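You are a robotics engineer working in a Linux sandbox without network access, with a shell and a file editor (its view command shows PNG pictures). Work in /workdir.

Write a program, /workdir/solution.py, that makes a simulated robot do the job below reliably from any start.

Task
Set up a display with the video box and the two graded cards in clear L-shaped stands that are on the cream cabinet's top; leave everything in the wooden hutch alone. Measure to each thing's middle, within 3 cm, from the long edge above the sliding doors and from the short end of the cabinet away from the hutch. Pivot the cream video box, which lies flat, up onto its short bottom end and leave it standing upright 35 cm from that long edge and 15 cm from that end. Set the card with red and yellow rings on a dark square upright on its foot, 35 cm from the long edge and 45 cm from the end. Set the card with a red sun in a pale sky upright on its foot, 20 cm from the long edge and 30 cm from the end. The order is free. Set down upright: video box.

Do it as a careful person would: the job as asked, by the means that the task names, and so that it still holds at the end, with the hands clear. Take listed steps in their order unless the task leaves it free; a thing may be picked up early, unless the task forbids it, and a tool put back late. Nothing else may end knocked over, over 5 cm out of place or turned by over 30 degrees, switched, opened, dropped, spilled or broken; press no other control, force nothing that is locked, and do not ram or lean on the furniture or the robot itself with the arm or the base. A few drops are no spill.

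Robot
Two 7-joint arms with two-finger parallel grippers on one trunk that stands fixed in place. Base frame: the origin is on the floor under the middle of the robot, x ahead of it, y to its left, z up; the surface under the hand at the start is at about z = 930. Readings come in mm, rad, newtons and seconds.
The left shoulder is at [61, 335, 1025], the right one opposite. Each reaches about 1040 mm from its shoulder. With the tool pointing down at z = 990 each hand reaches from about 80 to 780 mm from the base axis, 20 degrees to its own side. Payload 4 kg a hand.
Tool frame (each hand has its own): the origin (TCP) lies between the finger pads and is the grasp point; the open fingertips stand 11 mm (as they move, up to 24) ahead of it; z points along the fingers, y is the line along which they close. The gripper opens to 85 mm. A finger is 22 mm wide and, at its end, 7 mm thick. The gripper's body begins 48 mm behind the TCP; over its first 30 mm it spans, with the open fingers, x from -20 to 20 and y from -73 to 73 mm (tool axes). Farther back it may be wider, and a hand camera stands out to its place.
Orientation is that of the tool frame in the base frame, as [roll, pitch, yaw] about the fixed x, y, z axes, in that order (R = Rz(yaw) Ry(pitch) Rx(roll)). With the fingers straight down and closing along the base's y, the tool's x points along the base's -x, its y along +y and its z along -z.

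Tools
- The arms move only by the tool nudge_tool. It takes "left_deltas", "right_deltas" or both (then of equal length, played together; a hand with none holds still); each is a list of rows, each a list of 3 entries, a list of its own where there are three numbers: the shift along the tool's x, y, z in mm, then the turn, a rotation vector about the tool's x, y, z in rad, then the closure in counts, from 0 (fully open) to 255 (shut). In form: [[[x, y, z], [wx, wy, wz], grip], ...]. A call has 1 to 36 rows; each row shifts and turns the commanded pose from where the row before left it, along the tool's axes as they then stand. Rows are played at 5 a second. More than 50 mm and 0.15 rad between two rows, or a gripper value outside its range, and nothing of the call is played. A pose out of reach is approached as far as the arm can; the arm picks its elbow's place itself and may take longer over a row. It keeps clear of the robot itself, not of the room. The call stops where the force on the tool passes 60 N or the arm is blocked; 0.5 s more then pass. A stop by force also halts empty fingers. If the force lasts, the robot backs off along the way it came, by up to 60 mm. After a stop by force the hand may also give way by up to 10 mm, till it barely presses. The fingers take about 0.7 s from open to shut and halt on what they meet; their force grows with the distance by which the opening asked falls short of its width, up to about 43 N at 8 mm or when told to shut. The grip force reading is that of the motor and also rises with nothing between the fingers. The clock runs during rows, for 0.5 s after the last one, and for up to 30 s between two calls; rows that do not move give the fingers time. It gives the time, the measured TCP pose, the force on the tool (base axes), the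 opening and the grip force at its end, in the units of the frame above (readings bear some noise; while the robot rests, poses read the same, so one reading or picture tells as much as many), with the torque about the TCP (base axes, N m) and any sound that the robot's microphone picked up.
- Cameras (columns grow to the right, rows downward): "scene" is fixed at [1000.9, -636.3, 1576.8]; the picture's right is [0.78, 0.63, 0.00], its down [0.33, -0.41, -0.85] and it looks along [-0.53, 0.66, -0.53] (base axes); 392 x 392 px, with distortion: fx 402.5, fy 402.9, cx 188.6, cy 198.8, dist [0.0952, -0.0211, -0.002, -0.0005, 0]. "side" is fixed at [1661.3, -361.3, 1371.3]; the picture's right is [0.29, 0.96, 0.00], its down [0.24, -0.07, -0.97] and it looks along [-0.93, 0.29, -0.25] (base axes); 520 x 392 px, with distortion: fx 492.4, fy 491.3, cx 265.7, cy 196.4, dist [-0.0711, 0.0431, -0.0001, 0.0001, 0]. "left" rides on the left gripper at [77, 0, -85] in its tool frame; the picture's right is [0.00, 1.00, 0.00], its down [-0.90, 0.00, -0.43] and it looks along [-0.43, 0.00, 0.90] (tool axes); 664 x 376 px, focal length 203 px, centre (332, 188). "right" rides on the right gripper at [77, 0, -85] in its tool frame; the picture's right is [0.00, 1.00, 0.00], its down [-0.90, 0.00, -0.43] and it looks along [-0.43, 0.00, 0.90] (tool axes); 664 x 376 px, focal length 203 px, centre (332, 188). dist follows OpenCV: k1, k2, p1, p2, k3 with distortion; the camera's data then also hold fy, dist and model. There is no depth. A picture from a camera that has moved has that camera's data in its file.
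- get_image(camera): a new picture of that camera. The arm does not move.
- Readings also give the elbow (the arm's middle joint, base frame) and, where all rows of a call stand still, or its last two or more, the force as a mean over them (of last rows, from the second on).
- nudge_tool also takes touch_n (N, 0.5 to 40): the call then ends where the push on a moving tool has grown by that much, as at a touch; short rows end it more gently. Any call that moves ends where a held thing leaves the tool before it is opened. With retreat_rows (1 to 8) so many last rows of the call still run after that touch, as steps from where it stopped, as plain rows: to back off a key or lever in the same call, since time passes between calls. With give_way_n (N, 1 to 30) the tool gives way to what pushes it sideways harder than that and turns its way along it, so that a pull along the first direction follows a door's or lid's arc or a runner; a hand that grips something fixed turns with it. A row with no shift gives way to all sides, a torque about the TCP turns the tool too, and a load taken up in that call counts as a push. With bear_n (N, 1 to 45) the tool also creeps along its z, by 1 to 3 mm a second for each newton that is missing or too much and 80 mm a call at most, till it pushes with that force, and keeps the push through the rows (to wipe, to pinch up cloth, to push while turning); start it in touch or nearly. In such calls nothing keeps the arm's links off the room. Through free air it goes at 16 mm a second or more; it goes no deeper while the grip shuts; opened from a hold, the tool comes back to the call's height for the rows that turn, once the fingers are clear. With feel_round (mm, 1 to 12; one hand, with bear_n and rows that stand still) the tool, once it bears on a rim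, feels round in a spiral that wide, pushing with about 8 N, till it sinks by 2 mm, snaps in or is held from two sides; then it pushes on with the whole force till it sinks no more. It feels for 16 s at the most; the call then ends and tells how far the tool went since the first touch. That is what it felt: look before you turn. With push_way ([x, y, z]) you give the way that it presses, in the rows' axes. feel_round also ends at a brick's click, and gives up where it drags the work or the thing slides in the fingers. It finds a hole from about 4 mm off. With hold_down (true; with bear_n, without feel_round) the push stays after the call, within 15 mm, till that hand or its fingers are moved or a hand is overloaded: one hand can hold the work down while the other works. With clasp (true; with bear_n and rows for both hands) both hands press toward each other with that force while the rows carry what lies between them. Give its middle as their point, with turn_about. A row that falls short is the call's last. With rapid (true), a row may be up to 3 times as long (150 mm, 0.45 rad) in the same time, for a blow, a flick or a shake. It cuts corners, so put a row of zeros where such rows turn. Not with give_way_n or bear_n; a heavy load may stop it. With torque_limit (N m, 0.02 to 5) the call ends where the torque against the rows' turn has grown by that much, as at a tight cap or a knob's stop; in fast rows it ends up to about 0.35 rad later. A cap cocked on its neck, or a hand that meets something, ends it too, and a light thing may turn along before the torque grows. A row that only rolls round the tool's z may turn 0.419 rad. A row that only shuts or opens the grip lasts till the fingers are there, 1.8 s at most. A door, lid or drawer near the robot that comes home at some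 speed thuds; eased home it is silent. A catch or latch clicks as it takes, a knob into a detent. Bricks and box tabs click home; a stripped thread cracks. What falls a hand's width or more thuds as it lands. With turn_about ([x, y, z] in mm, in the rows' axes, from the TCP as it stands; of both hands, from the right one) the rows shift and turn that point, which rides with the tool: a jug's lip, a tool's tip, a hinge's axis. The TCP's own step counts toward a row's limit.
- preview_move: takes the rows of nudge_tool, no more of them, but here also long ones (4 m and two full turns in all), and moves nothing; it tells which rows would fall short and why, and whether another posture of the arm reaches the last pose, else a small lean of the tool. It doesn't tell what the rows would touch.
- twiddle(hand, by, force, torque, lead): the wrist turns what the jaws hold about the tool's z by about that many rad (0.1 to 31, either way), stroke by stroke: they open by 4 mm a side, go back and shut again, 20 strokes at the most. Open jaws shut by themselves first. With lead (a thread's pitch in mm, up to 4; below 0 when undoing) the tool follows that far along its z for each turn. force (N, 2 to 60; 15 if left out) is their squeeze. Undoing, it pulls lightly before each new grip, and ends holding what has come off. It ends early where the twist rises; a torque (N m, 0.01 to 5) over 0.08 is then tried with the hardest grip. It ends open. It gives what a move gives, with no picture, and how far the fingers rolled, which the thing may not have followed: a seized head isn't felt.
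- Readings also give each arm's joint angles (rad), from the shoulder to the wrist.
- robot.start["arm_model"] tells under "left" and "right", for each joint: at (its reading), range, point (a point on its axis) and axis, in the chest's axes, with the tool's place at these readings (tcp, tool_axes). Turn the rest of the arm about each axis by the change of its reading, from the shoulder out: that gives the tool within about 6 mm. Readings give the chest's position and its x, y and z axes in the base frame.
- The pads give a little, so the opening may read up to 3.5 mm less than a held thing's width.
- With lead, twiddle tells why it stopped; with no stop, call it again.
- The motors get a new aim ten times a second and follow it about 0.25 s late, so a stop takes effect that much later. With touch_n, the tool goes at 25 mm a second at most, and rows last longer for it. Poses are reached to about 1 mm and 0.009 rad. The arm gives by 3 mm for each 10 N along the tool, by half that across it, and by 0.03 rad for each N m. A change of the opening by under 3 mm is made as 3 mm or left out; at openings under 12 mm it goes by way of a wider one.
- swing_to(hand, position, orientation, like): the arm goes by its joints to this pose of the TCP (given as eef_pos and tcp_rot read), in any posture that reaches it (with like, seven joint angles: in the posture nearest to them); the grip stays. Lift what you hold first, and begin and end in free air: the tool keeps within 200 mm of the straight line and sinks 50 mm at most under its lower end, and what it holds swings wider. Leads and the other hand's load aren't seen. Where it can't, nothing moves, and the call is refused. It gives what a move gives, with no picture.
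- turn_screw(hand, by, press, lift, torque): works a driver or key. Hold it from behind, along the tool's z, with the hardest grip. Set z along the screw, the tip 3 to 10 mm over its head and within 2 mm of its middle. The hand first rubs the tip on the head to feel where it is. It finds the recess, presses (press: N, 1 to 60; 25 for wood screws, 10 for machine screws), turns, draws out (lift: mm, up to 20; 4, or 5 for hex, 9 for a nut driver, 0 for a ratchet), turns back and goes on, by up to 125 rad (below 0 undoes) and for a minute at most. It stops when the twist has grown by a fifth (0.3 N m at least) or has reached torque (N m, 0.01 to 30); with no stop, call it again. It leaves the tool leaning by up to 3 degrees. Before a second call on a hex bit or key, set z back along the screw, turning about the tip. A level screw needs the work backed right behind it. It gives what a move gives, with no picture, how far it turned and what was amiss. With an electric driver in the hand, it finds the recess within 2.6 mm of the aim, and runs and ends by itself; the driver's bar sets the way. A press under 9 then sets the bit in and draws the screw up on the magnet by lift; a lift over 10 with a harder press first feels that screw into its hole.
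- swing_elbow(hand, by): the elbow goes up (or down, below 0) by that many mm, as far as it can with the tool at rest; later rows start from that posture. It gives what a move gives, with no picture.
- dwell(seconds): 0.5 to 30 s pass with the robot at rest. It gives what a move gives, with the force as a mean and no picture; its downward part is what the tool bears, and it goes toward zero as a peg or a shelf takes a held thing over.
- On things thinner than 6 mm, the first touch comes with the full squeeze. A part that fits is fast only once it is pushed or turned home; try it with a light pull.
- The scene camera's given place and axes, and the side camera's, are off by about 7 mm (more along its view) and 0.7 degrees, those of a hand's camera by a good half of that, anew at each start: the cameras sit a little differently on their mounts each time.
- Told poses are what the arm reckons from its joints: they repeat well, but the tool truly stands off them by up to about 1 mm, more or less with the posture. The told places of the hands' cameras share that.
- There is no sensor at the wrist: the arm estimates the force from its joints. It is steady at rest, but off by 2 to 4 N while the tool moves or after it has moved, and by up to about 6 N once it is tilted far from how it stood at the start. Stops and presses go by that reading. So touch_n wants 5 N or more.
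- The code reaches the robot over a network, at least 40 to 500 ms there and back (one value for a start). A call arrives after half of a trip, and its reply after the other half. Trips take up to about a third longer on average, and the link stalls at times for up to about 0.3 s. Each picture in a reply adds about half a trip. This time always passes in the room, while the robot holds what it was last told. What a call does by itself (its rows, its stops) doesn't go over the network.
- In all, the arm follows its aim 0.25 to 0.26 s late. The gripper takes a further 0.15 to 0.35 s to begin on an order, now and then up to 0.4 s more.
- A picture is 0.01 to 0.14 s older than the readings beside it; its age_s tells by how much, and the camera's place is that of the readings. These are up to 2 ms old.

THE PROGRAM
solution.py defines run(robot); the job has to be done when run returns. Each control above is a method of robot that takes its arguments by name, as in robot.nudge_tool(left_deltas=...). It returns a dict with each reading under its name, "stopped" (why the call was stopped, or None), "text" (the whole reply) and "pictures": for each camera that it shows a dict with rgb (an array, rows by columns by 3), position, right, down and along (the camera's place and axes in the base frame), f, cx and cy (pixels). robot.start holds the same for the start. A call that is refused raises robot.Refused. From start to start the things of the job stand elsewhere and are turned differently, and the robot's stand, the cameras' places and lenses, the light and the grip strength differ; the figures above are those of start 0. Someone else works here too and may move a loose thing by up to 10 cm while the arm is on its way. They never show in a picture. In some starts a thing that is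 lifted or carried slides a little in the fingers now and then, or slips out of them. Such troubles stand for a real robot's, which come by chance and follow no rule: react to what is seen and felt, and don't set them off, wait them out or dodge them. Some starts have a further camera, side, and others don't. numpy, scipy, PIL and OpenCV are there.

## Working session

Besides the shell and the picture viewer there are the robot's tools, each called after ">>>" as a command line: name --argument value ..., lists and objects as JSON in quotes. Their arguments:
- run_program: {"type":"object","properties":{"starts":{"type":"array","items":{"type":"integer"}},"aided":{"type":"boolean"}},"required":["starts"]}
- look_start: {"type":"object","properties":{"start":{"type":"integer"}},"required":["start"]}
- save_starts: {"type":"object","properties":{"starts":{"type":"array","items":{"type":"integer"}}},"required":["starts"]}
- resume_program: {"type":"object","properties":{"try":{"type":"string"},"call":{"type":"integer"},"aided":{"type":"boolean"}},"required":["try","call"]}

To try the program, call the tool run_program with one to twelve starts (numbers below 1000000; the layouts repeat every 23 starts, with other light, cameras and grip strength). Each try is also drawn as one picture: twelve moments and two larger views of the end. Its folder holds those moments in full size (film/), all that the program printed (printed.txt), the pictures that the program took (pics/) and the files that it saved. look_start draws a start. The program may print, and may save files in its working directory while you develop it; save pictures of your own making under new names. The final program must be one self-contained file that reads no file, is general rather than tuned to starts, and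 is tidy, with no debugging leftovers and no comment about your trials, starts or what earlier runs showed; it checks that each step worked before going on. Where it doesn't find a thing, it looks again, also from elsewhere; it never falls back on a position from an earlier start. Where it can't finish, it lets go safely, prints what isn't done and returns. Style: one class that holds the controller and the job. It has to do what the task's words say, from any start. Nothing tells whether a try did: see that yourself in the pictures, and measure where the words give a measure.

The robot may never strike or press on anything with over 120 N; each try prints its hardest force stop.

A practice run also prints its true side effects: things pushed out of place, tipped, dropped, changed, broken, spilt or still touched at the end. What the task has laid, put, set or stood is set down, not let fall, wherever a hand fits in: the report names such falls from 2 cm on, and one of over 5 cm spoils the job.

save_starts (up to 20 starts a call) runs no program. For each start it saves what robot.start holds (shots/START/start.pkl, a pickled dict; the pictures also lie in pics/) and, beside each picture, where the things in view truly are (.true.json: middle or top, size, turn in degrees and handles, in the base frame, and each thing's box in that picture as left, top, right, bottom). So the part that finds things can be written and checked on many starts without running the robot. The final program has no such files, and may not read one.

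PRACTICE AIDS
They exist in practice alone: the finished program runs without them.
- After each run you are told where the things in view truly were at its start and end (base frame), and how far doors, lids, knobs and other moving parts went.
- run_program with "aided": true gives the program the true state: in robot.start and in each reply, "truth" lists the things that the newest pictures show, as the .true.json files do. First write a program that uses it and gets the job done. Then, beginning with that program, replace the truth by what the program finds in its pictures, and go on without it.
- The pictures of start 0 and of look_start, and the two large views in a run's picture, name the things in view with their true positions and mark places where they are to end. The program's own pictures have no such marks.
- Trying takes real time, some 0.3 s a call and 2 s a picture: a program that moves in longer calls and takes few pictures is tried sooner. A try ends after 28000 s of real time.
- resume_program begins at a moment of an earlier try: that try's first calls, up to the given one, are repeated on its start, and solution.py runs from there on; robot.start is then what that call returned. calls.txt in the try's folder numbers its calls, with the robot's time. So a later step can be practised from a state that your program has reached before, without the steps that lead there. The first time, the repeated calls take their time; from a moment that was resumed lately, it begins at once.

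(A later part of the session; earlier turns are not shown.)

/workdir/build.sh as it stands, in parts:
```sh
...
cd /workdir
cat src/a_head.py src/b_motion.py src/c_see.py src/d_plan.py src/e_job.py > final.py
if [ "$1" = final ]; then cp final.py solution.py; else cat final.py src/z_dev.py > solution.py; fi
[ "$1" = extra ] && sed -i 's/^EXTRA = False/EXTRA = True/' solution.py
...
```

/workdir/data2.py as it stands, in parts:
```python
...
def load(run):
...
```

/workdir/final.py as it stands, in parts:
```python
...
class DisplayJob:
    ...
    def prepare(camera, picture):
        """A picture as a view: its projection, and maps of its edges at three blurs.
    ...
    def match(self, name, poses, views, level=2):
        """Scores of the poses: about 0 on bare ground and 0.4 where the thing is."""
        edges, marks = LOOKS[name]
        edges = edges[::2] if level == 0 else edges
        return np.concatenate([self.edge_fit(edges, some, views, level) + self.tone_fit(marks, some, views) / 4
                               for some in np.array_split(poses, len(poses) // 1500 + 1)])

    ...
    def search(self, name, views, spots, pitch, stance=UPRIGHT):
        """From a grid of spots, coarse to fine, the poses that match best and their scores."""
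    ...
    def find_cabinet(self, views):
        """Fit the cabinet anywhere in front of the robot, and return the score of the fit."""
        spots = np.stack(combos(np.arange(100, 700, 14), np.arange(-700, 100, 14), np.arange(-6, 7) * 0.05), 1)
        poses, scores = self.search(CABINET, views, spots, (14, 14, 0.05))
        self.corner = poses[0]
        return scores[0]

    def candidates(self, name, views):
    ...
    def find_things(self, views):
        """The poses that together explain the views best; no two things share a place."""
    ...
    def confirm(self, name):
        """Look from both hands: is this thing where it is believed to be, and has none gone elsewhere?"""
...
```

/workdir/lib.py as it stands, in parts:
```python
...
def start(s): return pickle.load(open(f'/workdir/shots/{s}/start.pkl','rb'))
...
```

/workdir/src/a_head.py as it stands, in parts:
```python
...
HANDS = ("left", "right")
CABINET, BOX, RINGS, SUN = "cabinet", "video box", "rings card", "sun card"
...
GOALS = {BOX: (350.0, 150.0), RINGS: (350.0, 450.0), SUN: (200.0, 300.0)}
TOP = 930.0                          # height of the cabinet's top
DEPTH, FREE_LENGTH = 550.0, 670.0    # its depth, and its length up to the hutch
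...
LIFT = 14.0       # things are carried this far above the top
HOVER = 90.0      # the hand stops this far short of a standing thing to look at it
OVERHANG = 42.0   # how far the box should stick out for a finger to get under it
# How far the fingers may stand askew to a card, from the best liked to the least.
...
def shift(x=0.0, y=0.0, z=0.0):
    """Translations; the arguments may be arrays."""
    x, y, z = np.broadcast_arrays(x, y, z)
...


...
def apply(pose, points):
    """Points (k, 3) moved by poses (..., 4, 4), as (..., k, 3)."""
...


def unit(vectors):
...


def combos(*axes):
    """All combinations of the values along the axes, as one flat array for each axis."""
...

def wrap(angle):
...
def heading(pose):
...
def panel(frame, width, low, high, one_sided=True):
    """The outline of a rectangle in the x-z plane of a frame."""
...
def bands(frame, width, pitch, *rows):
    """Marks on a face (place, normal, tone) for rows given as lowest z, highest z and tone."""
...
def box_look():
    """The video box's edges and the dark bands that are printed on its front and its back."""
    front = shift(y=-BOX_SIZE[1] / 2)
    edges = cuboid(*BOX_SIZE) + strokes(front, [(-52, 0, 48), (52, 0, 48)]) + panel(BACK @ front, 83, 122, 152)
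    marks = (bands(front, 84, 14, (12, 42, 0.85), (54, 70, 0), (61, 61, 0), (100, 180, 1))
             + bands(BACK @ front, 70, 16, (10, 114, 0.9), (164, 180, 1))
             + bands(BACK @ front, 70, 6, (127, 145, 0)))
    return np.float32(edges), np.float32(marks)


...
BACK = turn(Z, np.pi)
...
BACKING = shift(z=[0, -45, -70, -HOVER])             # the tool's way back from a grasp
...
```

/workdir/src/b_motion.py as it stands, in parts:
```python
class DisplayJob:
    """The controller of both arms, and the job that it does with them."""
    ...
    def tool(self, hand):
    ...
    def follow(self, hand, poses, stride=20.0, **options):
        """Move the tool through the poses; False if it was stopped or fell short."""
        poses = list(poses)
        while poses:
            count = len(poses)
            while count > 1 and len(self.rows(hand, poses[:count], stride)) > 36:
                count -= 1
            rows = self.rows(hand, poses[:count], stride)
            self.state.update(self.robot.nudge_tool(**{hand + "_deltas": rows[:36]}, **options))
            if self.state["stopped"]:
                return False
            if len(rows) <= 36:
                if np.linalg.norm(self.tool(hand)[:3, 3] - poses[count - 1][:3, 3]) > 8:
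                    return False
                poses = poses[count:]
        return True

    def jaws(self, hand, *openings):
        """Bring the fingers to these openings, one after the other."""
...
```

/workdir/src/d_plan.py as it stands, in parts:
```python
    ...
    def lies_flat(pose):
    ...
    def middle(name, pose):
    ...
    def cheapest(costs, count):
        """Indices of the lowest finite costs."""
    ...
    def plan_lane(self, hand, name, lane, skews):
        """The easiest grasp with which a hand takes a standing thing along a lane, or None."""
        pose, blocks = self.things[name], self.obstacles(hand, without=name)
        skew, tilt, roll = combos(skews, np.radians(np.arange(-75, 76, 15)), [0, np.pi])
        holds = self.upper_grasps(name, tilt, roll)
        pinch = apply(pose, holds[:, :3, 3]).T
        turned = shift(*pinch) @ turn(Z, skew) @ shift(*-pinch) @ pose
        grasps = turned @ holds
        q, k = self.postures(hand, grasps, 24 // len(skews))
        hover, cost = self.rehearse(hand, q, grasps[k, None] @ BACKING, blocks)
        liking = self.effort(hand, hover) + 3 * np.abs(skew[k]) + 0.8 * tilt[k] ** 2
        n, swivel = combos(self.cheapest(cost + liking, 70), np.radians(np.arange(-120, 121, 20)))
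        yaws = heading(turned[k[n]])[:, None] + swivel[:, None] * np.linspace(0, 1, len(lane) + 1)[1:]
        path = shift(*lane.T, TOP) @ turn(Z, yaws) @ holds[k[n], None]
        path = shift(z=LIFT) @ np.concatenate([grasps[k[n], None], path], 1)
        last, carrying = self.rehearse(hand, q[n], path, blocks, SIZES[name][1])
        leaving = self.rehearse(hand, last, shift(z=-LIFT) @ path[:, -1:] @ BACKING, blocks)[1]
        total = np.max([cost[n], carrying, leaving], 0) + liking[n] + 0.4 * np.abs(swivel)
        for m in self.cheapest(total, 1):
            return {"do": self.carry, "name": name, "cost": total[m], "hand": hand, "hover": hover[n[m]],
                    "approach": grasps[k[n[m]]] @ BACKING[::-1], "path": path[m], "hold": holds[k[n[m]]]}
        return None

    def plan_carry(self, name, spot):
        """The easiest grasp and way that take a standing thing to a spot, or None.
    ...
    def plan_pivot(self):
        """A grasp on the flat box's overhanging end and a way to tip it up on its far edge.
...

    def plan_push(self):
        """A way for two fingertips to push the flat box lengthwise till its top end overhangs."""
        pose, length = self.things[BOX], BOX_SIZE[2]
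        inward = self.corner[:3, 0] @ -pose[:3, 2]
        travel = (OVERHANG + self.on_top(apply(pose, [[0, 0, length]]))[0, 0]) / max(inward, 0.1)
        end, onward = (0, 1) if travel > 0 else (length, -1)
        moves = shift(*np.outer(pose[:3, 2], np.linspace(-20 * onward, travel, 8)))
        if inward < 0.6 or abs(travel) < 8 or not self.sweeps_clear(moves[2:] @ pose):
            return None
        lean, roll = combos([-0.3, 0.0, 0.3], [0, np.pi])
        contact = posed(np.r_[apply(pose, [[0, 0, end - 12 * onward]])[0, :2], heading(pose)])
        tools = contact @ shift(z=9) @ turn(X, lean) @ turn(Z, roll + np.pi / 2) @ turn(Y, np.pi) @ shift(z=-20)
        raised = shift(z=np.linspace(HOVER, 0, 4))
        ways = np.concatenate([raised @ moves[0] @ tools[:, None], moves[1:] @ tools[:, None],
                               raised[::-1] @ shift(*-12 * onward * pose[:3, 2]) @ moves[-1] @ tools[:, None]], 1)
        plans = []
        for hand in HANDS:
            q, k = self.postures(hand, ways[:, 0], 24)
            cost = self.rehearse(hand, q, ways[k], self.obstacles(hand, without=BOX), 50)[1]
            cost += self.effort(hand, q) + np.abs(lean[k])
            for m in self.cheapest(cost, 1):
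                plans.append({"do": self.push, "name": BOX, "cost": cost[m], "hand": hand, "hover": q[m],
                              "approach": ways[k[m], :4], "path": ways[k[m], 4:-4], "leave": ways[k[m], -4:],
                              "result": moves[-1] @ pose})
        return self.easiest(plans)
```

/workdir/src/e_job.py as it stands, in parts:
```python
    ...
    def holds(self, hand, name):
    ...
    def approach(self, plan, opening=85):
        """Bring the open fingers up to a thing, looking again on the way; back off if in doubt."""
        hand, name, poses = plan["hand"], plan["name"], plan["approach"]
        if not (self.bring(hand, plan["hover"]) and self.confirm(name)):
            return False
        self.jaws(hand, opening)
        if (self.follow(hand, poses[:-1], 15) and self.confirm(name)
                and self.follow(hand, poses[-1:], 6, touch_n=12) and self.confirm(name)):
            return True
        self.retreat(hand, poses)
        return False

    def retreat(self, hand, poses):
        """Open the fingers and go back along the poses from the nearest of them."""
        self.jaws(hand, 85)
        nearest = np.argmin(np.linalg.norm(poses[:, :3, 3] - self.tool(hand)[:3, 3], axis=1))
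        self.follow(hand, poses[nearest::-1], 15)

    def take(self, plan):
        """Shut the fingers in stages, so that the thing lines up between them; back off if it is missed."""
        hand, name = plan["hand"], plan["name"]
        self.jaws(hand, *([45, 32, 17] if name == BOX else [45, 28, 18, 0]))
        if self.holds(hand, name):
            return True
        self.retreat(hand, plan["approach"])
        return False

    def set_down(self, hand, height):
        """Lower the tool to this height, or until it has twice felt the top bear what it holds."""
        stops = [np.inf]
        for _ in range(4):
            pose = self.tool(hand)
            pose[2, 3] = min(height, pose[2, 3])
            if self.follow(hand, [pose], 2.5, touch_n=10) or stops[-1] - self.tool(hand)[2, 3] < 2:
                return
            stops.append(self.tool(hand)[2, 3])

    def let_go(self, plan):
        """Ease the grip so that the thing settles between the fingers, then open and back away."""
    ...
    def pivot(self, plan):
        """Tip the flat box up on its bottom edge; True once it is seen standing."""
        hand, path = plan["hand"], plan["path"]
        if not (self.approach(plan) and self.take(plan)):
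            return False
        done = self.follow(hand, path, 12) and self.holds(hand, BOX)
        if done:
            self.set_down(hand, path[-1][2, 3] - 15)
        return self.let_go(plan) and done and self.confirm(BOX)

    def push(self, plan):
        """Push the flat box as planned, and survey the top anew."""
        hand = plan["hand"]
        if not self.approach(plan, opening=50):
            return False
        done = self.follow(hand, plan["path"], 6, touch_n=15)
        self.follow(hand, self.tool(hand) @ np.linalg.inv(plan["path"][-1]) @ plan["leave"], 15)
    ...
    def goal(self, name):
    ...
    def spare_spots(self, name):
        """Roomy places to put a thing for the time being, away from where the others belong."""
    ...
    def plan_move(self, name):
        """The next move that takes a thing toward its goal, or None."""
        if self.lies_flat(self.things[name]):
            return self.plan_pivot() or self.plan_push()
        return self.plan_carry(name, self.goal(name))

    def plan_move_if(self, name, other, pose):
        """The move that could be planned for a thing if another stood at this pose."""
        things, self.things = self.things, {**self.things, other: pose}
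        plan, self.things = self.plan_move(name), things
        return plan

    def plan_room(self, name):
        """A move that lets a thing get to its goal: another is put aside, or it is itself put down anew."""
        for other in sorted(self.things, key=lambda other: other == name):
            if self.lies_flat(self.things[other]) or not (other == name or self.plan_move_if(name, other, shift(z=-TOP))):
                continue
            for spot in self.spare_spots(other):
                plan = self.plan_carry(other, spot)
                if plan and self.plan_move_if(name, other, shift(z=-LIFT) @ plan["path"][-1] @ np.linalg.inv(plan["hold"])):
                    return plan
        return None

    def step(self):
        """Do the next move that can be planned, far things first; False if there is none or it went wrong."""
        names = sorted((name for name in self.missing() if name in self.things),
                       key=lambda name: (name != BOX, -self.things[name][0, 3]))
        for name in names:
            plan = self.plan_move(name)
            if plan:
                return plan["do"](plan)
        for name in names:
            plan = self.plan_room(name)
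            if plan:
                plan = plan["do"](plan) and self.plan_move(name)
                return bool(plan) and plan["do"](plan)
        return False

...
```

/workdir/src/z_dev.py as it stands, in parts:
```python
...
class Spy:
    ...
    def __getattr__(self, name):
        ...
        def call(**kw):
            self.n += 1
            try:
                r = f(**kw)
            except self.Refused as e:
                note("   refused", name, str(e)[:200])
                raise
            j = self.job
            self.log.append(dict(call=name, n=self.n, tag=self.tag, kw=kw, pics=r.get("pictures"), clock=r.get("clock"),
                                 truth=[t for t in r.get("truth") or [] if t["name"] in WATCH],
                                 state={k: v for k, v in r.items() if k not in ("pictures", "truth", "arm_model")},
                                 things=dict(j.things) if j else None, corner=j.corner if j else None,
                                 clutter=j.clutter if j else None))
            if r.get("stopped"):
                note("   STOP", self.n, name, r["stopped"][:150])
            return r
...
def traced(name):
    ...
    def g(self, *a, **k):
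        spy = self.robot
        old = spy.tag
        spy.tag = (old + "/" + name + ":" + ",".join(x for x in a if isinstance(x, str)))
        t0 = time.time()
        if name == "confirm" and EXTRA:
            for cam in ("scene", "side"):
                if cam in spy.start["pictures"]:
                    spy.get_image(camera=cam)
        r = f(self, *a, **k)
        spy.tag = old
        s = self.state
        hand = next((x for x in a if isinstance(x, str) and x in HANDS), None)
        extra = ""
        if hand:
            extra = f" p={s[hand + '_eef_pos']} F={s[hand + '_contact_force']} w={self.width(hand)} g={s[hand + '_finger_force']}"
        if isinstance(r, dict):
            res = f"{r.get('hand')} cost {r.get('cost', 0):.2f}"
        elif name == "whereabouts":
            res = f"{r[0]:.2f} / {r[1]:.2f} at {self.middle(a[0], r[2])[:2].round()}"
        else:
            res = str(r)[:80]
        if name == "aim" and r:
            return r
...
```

View /workdir/pics/cab.png

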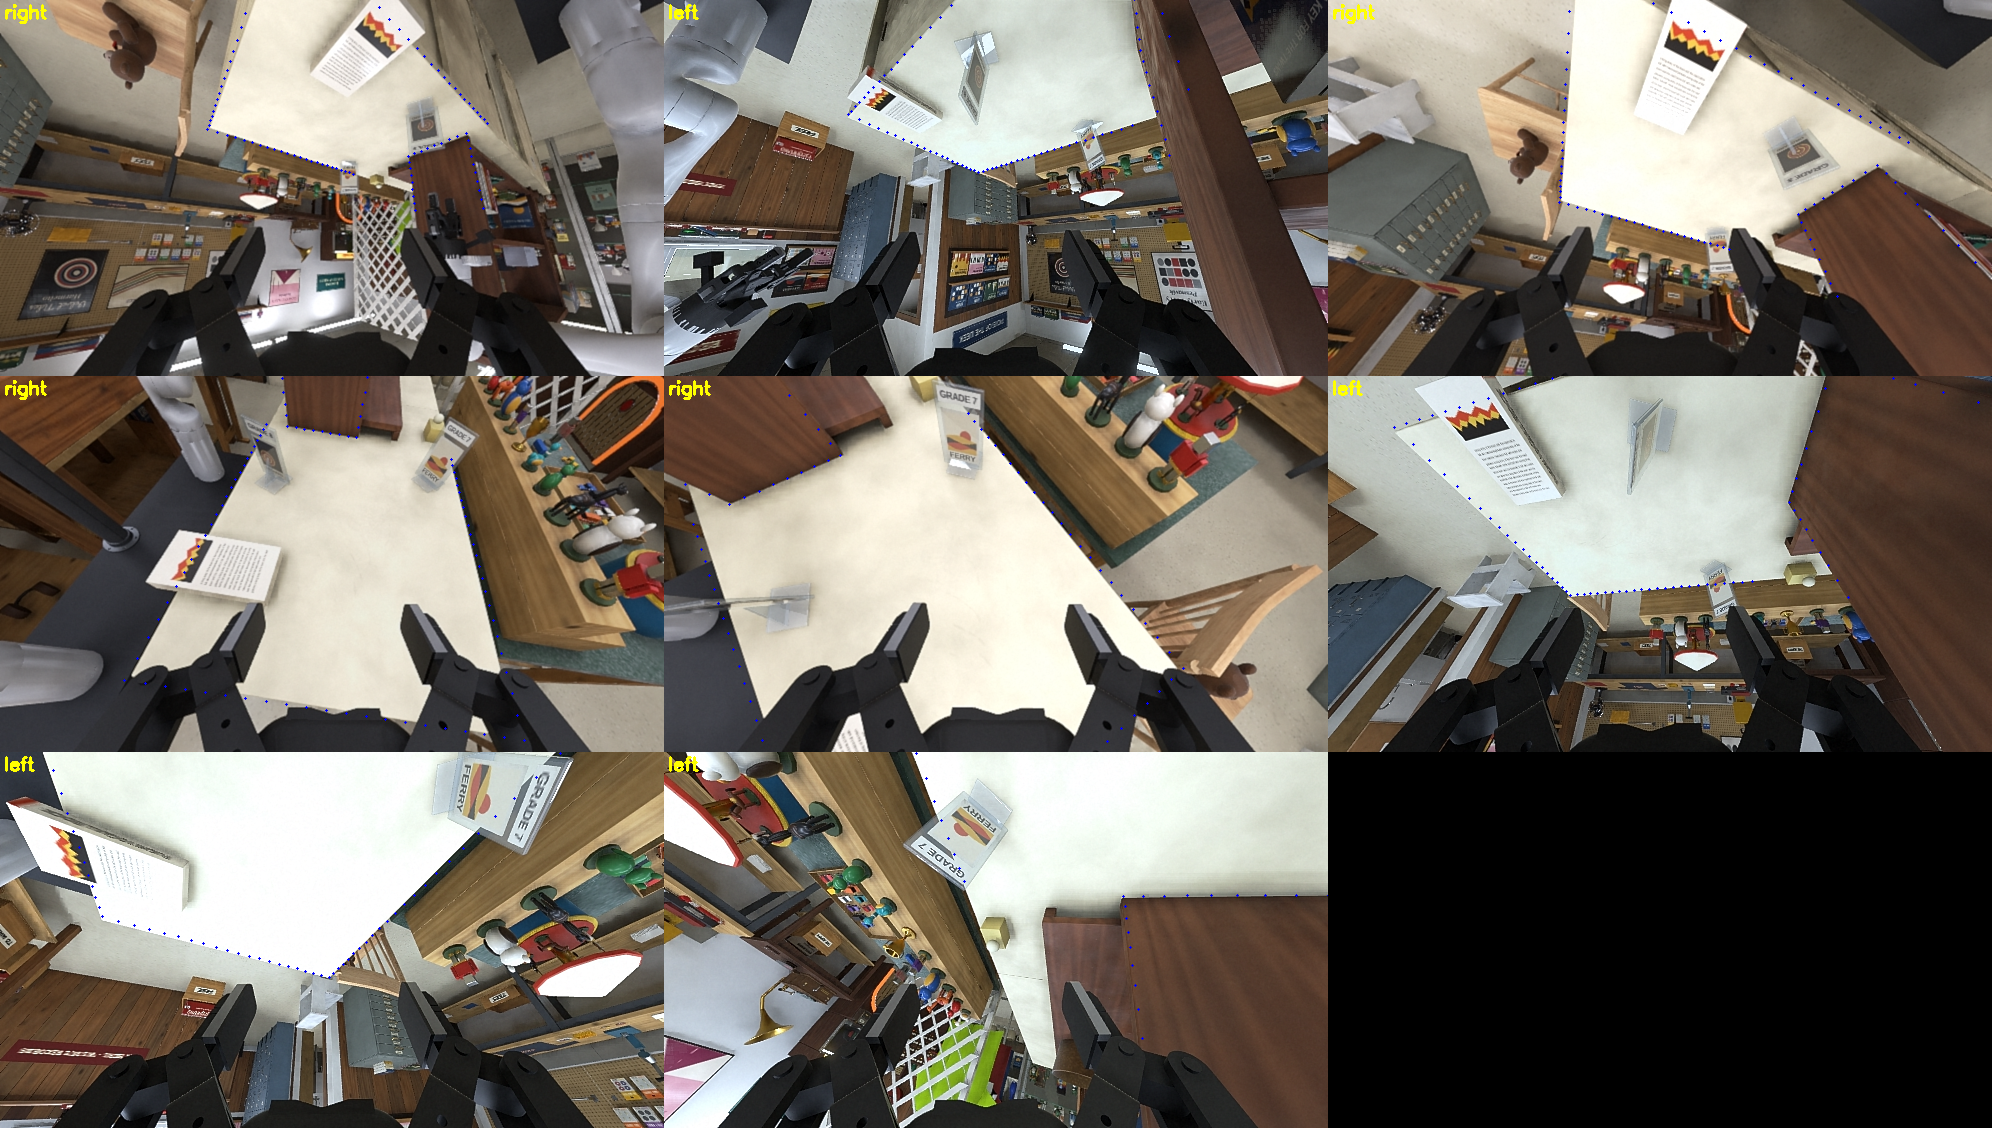

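```bash
cd /workdir && python - <<'EOF'
a=open('src/a_head.py').read()
a=a.replace("panel(BACK @ front, 83, 122, 152)","panel(BACK @ front, 89, 125, 154)").replace("bands(BACK @ front, 70, 6, (127, 145, 0))","bands(BACK @ front, 70, 6, (130, 148, 0))")
open('src/a_head.py','w').write(a)
s=open('src/c_see.py').read()
s=s.replace('''        spots = np.stack(combos(np.arange(100, 700, 14), np.arange(-700, 100, 14), np.arange(-6, 7) * 0.05), 1)
        poses, scores = self.search(CABINET, views, spots, (14, 14, 0.05))
        self.corner = poses[0]
        return scores[0]
''','''        middles = np.stack(combos(np.arange(380, 980, 14), np.arange(-380, 420, 14), np.arange(-6, 7) * 0.05), 1)
        self.corner = self.search(CABINET, views, middles, (14, 14, 0.05), shift(-DEPTH / 2, -FREE_LENGTH / 2))[0][0]
''').replace('"""Fit the cabinet anywhere in front of the robot, and return the score of the fit."""','"""Fit the cabinet anywhere in front of the robot."""')
open('src/c_see.py','w').write(s)

d=open('src/d_plan.py').read()
d=d.replace('''        for m in self.cheapest(total, 1):
            return {"do": self.carry, "name": name, "cost": total[m], "hand": hand, "hover": hover[n[m]],
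                    "approach": grasps[k[n[m]]] @ BACKING[::-1], "path": path[m], "hold": holds[k[n[m]]]}
''','''        drift = 20 * skew ** 2 * np.minimum(np.abs(tilt) / 0.9, 1)   # how far a card slides off as it turns
        for m in self.cheapest(total, 1):
            return {"do": self.carry, "name": name, "cost": total[m], "hand": hand, "hover": hover[n[m]],
                    "approach": grasps[k[n[m]]] @ BACKING[::-1], "path": path[m], "hold": holds[k[n[m]]],
                    "drift": drift[k[n[m]]]}
''')
d=d.replace('''    def plan_push(self):
        """A way for two fingertips to push the flat box lengthwise till its top end overhangs."""''','''    def plan_push(self, overhang):
        """A way for two fingertips to push the flat box lengthwise till its top end overhangs so far."""''')
d=d.replace("travel = (OVERHANG + ","travel = (overhang + ").replace("abs(travel) < 8 or","abs(travel) < 6 or")
open('src/d_plan.py','w').write(d)
a=open('src/a_head.py').read()
a=a.replace("OVERHANG = 42.0   # how far the box should stick out for a finger to get under it","OVERHANGS = (44.0, 56.0, 36.0)   # how far the box may stick out for a finger to get under it")
open('src/a_head.py','w').write(a)

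e=open('src/e_job.py').read()
e=e.replace('''    def retreat(self, hand, poses):
        """Open the fingers and go back along the poses from the nearest of them."""
        self.jaws(hand, 85)
        nearest = np.argmin(np.linalg.norm(poses[:, :3, 3] - self.tool(hand)[:3, 3], axis=1))
        self.follow(hand, poses[nearest::-1], 15)
''','''    def go_back(self, hand, poses):
        """Go back along the poses from the nearest of them."""
        nearest = np.argmin(np.linalg.norm(poses[:, :3, 3] - self.tool(hand)[:3, 3], axis=1))
        self.follow(hand, poses[nearest::-1], 12)

    def retreat(self, plan):
        self.jaws(plan["hand"], 85)
        self.go_back(plan["hand"], plan["approach"])
''')
e=e.replace("self.retreat(hand, poses)","self.retreat(plan)").replace('self.retreat(hand, plan["approach"])','self.retreat(plan)')
e=e.replace('''    def set_down(self''','''    def take_afresh(self, plan):
        """Draw back a card that has slid off to the fingertips, and take it with the whole pads."""
        hand, grasp = plan["hand"], plan["approach"][-1]
        self.follow(hand, [shift(*-plan["drift"] * unit(grasp[:2, 2])) @ grasp], 6)
        self.jaws(hand, 14, 45)
        self.follow(hand, [grasp], 6, touch_n=12)
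        return self.take(plan)

    def set_down(self''')
e=e.replace('''        hand, name = plan["hand"], plan["name"]
        if not (self.approach(plan) and self.take(plan)):
            return False
''','''        hand, name = plan["hand"], plan["name"]
        if not (self.approach(plan) and self.take(plan) and (plan["drift"] < 10 or self.take_afresh(plan))):
            return False
''')
e=e.replace('''        done = self.follow(hand, path, 12) and self.holds(hand, BOX)
        if done:
            self.set_down(hand, path[-1][2, 3] - 15)
        return self.let_go(plan) and done and self.confirm(BOX)
''','''        self.follow(hand, path, 12)
        if not self.holds(hand, BOX):
            self.let_go(plan)
            return False
        if (self.tool(hand) @ np.linalg.inv(plan["hold"]))[2, 2] < np.cos(0.1):   # held up: lay it down again
            self.go_back(hand, path)
            self.retreat(plan)
            return False
        self.set_down(hand, path[-1][2, 3] - 15)
        return self.let_go(plan) and self.confirm(BOX)
''')
e=e.replace('''        if self.lies_flat(self.things[name]):
            return self.plan_pivot() or self.plan_push()
        return self.plan_carry(name, self.goal(name))

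    def plan_move_if(self, name, other, pose):
        """The move that could be planned for a thing if another stood at this pose."""
        things, self.things = self.things, {**self.things, other: pose}
        plan, self.things = self.plan_move(name), things
        return plan
''','''        if not self.lies_flat(self.things[name]):
            return self.plan_carry(name, self.goal(name))
        pushes = filter(None, map(self.plan_push, OVERHANGS))
        return self.plan_pivot() or next(
            (push for push in pushes if self.suppose(BOX, push["result"], self.plan_pivot)), None)

    def suppose(self, name, pose, planner, *arguments):
        """What the planner would find if this thing had this pose."""
        things, self.things = self.things, {**self.things, name: pose}
        plan, self.things = planner(*arguments), things
        return plan
''')
i=e.index("        for other in sorted(self.things, key=lambda other: other == name):"); k=e.index("    def step(")
e=e[:i]+'''        standing = [other for other, pose in self.things.items() if not self.lies_flat(pose)]
        for other in sorted(standing, key=lambda other: other == name):
            if other == name or self.suppose(other, shift(z=-TOP), self.plan_move, name):
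                for plan in filter(None, (self.plan_carry(other, spot) for spot in self.spare_spots(other))):
                    result = shift(z=-LIFT) @ plan["path"][-1] @ np.linalg.inv(plan["hold"])
                    if self.suppose(other, result, self.plan_move, name):
                        return plan
        return None

'''+e[k:]
open('src/e_job.py','w').write(e)
b=open('src/b_motion.py').read()
b=b.replace("poses[count - 1][:3, 3]) > 8:","poses[count - 1][:3, 3]) > 12:")
open('src/b_motion.py','w').write(b)
z=open('src/z_dev.py').read()
z=z.replace('''        hand = next((x for x in a if isinstance(x, str) and x in HANDS), None)
''','''        hand = next((x for x in a if isinstance(x, str) and x in HANDS), None)
        if a and isinstance(a[0], dict):
            hand, a = a[0]["hand"], (a[0]["hand"], a[0]["name"])
''').replace('''",".join(x for x in a if isinstance(x, str)))''','''",".join(x if isinstance(x, str) else x["name"] for x in a if isinstance(x, (str, dict))))''').replace('"take", ','"take", "take_afresh", "plan_room", ').replace('''r['stopped'][:150]''','''r['stopped'][:90]''').replace('r["stopped"][:150]','r["stopped"][:80], self.tag[-40:]')
open('src/z_dev.py','w').write(z)
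EOF
./build.sh
cat > t12.py <<'EOF'
exec(open('final.py').read())
import pickle,sys,time
from lib import start
class R: pass
r=R(); r.start=start(0); j=DisplayJob(r)
def err(name,pose,t):
    return f"{np.linalg.norm(j.middle(name,pose)[:2]-t['centre'][:2]):.0f}mm,{np.degrees(wrap(heading(pose)-np.radians(t['yaw']))):.0f}d"+("F" if j.lies_flat(pose) else "")
D=[d for f in sys.argv[2:] for d in pickle.load(open(f,'rb'))]
for d in D[int(sys.argv[1])::2]:
    for s in d['surveys'][:1]+d['surveys'][-1:]:
        V=[j.prepare(c,p) for c,p in zip(s['cams'],s['pics'])]; T=s['truth']
        j.find_cabinet(V); true=shift(*d['corner'],TOP)
        ge=max(np.linalg.norm(j.goal(n)-apply(true,[[*GOALS[n],0]])[0,:2]) for n in GOALS)
        out=f"{d['run'][14:]} cab {(j.corner[:2,3]-d['corner']).round().astype(int)} {np.degrees(heading(j.corner)):.1f} goal {ge:.0f} "
        j.things=j.find_things(V)
        for n,t in zip((BOX,RINGS,SUN),[T['box']]+T['cards']):
            out+=f"| "+(f"{j.match(n,j.things[n][None],V)[0]:.2f} {err(n,j.things[n],t)} " if n in j.things else 'NONE ')
        print(out,flush=True)
EOF
export OMP_NUM_THREADS=1 OPENBLAS_NUM_THREADS=1; (python t12.py 0 d2.pkl d3.pkl > o0.txt 2>&1 & python t12.py 1 d2.pkl d3.pkl > o1.txt 2>&1; wait); cat o0.txt o1.txt
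```

```text
1138 solution.py
10 cab [ 1 -2] 0.7 goal 6 | 0.47 4mm,0dF | 0.39 2mm,1d | 0.47 3mm,1d 
10 cab [-7  5] -0.2 goal 7 | 0.42 4mm,-0d | 0.44 4mm,2d | 0.46 2mm,0d 
14 cab [-5 -3] -0.2 goal 6 | 0.53 4mm,0dF | 0.40 5mm,-0d | 0.45 3mm,-3d 
14 cab [-1 -6] 0.2 goal 5 | 0.48 3mm,-1d | 0.39 5mm,-0d | 0.44 2mm,1d 
16 cab [-3  2] -0.2 goal 3 | 0.52 1mm,0dF | 0.42 2mm,1d | 0.41 4mm,3d 
16 cab [-4  4] -0.3 goal 4 | 0.43 1mm,-1d | 0.42 1mm,-1d | 0.38 3mm,-1d 
18 cab [ 2 -2] 0.0 goal 3 | 0.50 3mm,0dF | 0.48 6mm,-1d | 0.46 5mm,-1d 
18 cab [ 8 -3] 1.4 goal 7 | 0.43 5mm,2d | 0.45 1mm,0d | 0.43 0mm,2d 
13 cab [9 2] 0.5 goal 9 | 0.48 5mm,1dF | 0.41 4mm,0d | 0.29 0mm,5d 
13 cab [-6  4] 0.2 goal 9 | 0.42 9mm,1d | 0.31 5mm,0d | 0.42 4mm,1d 
3 cab [-5  8] -0.9 goal 5 | 0.41 9mm,1dF | 0.41 5mm,-2d | 0.48 4mm,-3d 
3 cab [1 5] -0.2 goal 5 | 0.34 2mm,-2d | 0.44 5mm,-1d | 0.45 2mm,3d 
13 cab [7 3] 0.3 goal 7 | 0.48 3mm,0dF | 0.41 4mm,0d | 0.29 0mm,5d 
13 cab [-3  5] -0.5 goal 3 | 0.49 4mm,-1dF | 0.34 4mm,0d | 0.45 4mm,0d 
15 cab [ 2 -3] 0.5 goal 2 | 0.49 3mm,0dF | 0.40 3mm,2d | 0.46 2mm,-1d 
15 cab [ 3 -2] 0.7 goal 4 | 0.46 3mm,1d | 0.41 2mm,0d | 0.41 0mm,0d 
17 cab [ 0 -1] 0.0 goal 1 | 0.52 2mm,-1dF | 0.42 2mm,-0d | 0.35 3mm,1d 
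17 cab [ 8 -3] 0.7 goal 6 | 0.49 6mm,0d | 0.42 3mm,0d | 0.47 4mm,1d 
7 cab [-2  1] 0.0 goal 3 | 0.44 2mm,-1dF | 0.44 3mm,-2d | 0.46 3mm,3d 
7 cab [-2  2] 0.0 goal 4 | 0.49 2mm,1d | 0.38 4mm,-1d | 0.41 4mm,2d 
29 cab [0 7] -0.4 goal 6 | 0.49 5mm,-0dF | 0.46 6mm,-2d | 0.52 5mm,1d 
29 cab [1 4] 0.2 goal 5 | 0.41 2mm,2d | 0.42 3mm,-1d | 0.45 5mm,-1d 
6 cab [2 3] 0.4 goal 6 | 0.44 5mm,-2dF | 0.43 1mm,0d | 0.44 3mm,-3d 
6 cab [-1  3] 0.0 goal 3 | 0.30 563mm,-103d | 0.35 1mm,-0d | 0.40 2mm,1d 
```

```bash
cd /workdir && ls && wc -l src/*.py && cat src/a_head.py
```

```text
__pycache__
build.sh
cov.py
d1.pkl
d2.pkl
d3.pkl
data.py
data2.py
events.py
faces.py
feas.py
final.py
geo1.py
geo2.py
geo3.py
geo4.py
kin.py
lib.py
mont.py
o0.txt
o1.txt
off1.py
off2.py
off3.py
off4.py
off5.py
off6.py
off7.py
off8.py
pics
piv.py
r0.pkl
r1.pkl
rep.py
runs
see1.py
see2.py
shots
solution.py
solution_aided_v1.py
src
src_v1
start0
t1.py
t10.py
t11.py
t12.py
t2.py
t3.py
t4.py
t5.py
t6.py
t7.py
t8.py
t9.py
tab.py
  159 src/a_head.py
  319 src/b_motion.py
  222 src/c_see.py
   39 src/c_truth.py
  163 src/d_plan.py
  177 src/e_job.py
   98 src/z_dev.py
 1177 total
"""Set up a display on the cream cabinet: stand the video box up and place the two cards.

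Lengths are in mm, angles in rad, and poses are 4 x 4 matrices in the base frame. A thing's
own frame has its origin under its middle as it stands, x across it, y to its back, z up.
"""
import cv2
import numpy as np
from scipy.spatial.transform import Rotation

X, Y, Z = 0, 1, 2
HANDS = ("left", "right")
CABINET, BOX, RINGS, SUN = "cabinet", "video box", "rings card", "sun card"
# Distances from the long edge above the doors and from the end away from the hutch.
GOALS = {BOX: (350.0, 150.0), RINGS: (350.0, 450.0), SUN: (200.0, 300.0)}

TOP = 930.0                          # height of the cabinet's top
DEPTH, FREE_LENGTH = 550.0, 670.0    # its depth, and its length up to the hutch
BOX_SIZE = (105.0, 26.0, 190.0)
SLAB_SIZE = (80.0, 6.0, 135.0)       # a card in its case
FOOT_SIZE = (60.0, 70.0, 3.0)        # the foot of its stand
SIZES = {BOX: BOX_SIZE, RINGS: SLAB_SIZE, SUN: SLAB_SIZE}

SURE = 0.22       # a thing counts as seen from this score on
LIFT = 14.0       # things are carried this far above the top
HOVER = 90.0      # the hand stops this far short of a standing thing to look at it
OVERHANGS = (44.0, 56.0, 36.0)   # how far the box may stick out for a finger to get under it
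# How far the fingers may stand askew to a card, from the best liked to the least.
SKEWS = [(0.0,), (-0.45, -0.25, 0.25, 0.45), (-0.85, -0.65, 0.65, 0.85), (-1.0, 1.0), (-1.15, 1.15)]

# Hand, place of its camera and point looked at, measured from the cabinet's corner.
VIEWS = [("right", (-40, 130, 380), (170, 180, 0)), ("right", (250, 20, 340), (230, 380, 0)),
         ("right", (330, 220, 330), (470, 400, 0)), ("left", (-20, 470, 370), (220, 400, 0)),
         ("left", (260, 470, 350), (380, 300, 0)), ("left", (330, 450, 320), (480, 620, 0))]
MORE_VIEWS = [("left", (90, 560, 360), (120, 330, 0)), ("left", (150, 300, 400), (250, 560, 0)),
              ("right", (100, 250, 420), (330, 300, 0)), ("right", (330, 40, 330), (400, 250, 0))]


def shift(x=0.0, y=0.0, z=0.0):
    """Translations; the arguments may be arrays."""
    x, y, z = np.broadcast_arrays(x, y, z)
    pose = np.tile(np.eye(4), x.shape + (1, 1))
    pose[..., 0, 3], pose[..., 1, 3], pose[..., 2, 3] = x, y, z
    return pose


def turn(axis, angle):
    """Rotations about a coordinate axis; the angle may be an array."""
    angle = np.asarray(angle, float)
    pose = np.tile(np.eye(4), angle.shape + (1, 1))
    i, j = (axis + 1) % 3, (axis + 2) % 3
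    pose[..., i, i] = pose[..., j, j] = np.cos(angle)
    pose[..., j, i], pose[..., i, j] = np.sin(angle), -np.sin(angle)
    return pose


def apply(pose, points):
    """Points (k, 3) moved by poses (..., 4, 4), as (..., k, 3)."""
    return np.asarray(points) @ np.swapaxes(pose[..., :3, :3], -1, -2) + pose[..., None, :3, 3]


def unit(vectors):
    return vectors / np.maximum(np.linalg.norm(vectors, axis=-1, keepdims=True), 1e-9)


def combos(*axes):
    """All combinations of the values along the axes, as one flat array for each axis."""
    return [grid.ravel() for grid in np.meshgrid(*axes, indexing="ij")]


def wrap(angle):
    return (angle + np.pi) % (2 * np.pi) - np.pi


def heading(pose):
    return np.arctan2(pose[..., 1, 0], pose[..., 0, 0])


def posed(spots):
    """Frames on the top for spots (..., 3) that are given as x, y and heading."""
    return shift(spots[..., 0], spots[..., 1], TOP) @ turn(Z, spots[..., 2])


def pointing(place, target, roll=0.0):
    """Tool poses that put the hand's camera at a place and show the target clear of the fingers."""
    sight = unit(np.subtract(target, place))
    camera = shift(*np.transpose(place)) @ turn(Z, np.arctan2(sight[..., 1], sight[..., 0]))
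    return camera @ turn(Y, np.arccos(sight[..., 2])) @ turn(Z, roll) @ turn(Y, 0.15) @ shift(-77, 0, 85)


def strokes(frame, corners, one_sided=True):
    """A line through the corners in short pieces: start, end and the way that each faces."""
    corners, pieces = apply(frame, corners), []
    for a, b in zip(corners, corners[1:]):
        marks = np.linspace(a, b, int(np.linalg.norm(b - a) / 14) + 2)
        pieces += [(p, q, -frame[:3, 1] * one_sided) for p, q in zip(marks, marks[1:])]
    return pieces


def panel(frame, width, low, high, one_sided=True):
    """The outline of a rectangle in the x-z plane of a frame."""
    half = width / 2
    return strokes(frame, [(-half, 0, low), (half, 0, low), (half, 0, high), (-half, 0, high),
                           (-half, 0, low)], one_sided)


def cuboid(width, depth, height):
    """The outlines of the six faces of a standing box."""
    faces = [panel(turn(Z, k * np.pi / 2) @ shift(y=-b / 2), a, 0, height)
             for k, (a, b) in enumerate([(width, depth), (depth, width)] * 2)]
    faces += [panel(end, width, -depth / 2, depth / 2) for end in (shift(z=height) @ LEVEL, BACK @ LEVEL.T)]
    return sum(faces, [])


def bands(frame, width, pitch, *rows):
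    """Marks on a face (place, normal, tone) for rows given as lowest z, highest z and tone."""
    return [(*apply(frame, [(x, 0, z)])[0], *-frame[:3, 1], tone) for low, high, tone in rows
            for z in np.arange(low, high + 1, pitch) for x in np.linspace(-width / 2, width / 2, 4)]


def card_look(*picture):
    """A card's case and foot, and on both sides its picture under a pale label."""
    edges, marks = panel(SLAB, 80, 0, 135, False) + panel(shift(z=2) @ LEVEL, 60, -35, 35, False), []
    for side in (SLAB, SLAB @ BACK):
        edges += panel(side, 59, 27, 99) + panel(side, 68, 110, 130)
        marks += bands(side, 44, 8, *picture, (18, 18, 0.6), (113, 113, 1), (121, 121, 0.6))
    return np.float32(edges), np.float32(marks)


def box_look():
    """The video box's edges and the dark bands that are printed on its front and its back."""
    front = shift(y=-BOX_SIZE[1] / 2)
    edges = cuboid(*BOX_SIZE) + strokes(front, [(-52, 0, 48), (52, 0, 48)]) + panel(BACK @ front, 89, 125, 154)
    marks = (bands(front, 84, 14, (12, 42, 0.85), (54, 70, 0), (61, 61, 0), (100, 180, 1))
             + bands(BACK @ front, 70, 16, (10, 114, 0.9), (164, 180, 1))
             + bands(BACK @ front, 70, 6, (130, 148, 0)))
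    return np.float32(edges), np.float32(marks)


def cabinet_look():
    """The pale top with darker ground on both sides, and the dark side of the hutch at its end."""
    hutch, length = shift(165, FREE_LENGTH), FREE_LENGTH - 10
    edges = (strokes(np.eye(4), [(0, length, 0), (0, 0, 0), (DEPTH, 0, 0), (DEPTH, length, 0)], False)
             + strokes(hutch, [(-105, 0, 250), (-105, 0, 0), (105, 0, 0), (105, 0, 250)]))
    marks = bands(shift(DEPTH / 2) @ LEVEL, 500, 62, (25, 645, 1)) + bands(hutch, 160, 70, (25, 250, 0))
    for beside in (-35, DEPTH + 40):
        marks += bands(shift(beside) @ LEVEL, 20, 200, (25, 645, 0))
    return np.float32(edges), np.float32(marks)


BACK = turn(Z, np.pi)
LEVEL = turn(X, -np.pi / 2)                          # lays a face down so that it looks up
SLAB = shift(0, -10, 3) @ turn(X, np.radians(-10))   # the slab leans back on its foot
UPRIGHT = np.eye(4)
FLAT = shift(0, 95, 13) @ turn(X, np.pi / 2)         # the box lying, its middle over the origin
BACKING = shift(z=[0, -45, -70, -HOVER])             # the tool's way back from a grasp
STANCES = {BOX: (UPRIGHT, FLAT, FLAT @ BACK), RINGS: (UPRIGHT,), SUN: (UPRIGHT,)}
# How each thing looks: its edges, and marks of how pale (1) or dark (0) it is in blue light.
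LOOKS = {CABINET: cabinet_look(), BOX: box_look(),
         RINGS: card_look((33, 92, 0)), SUN: card_look((32, 48, 0), (77, 94, 1))}
```

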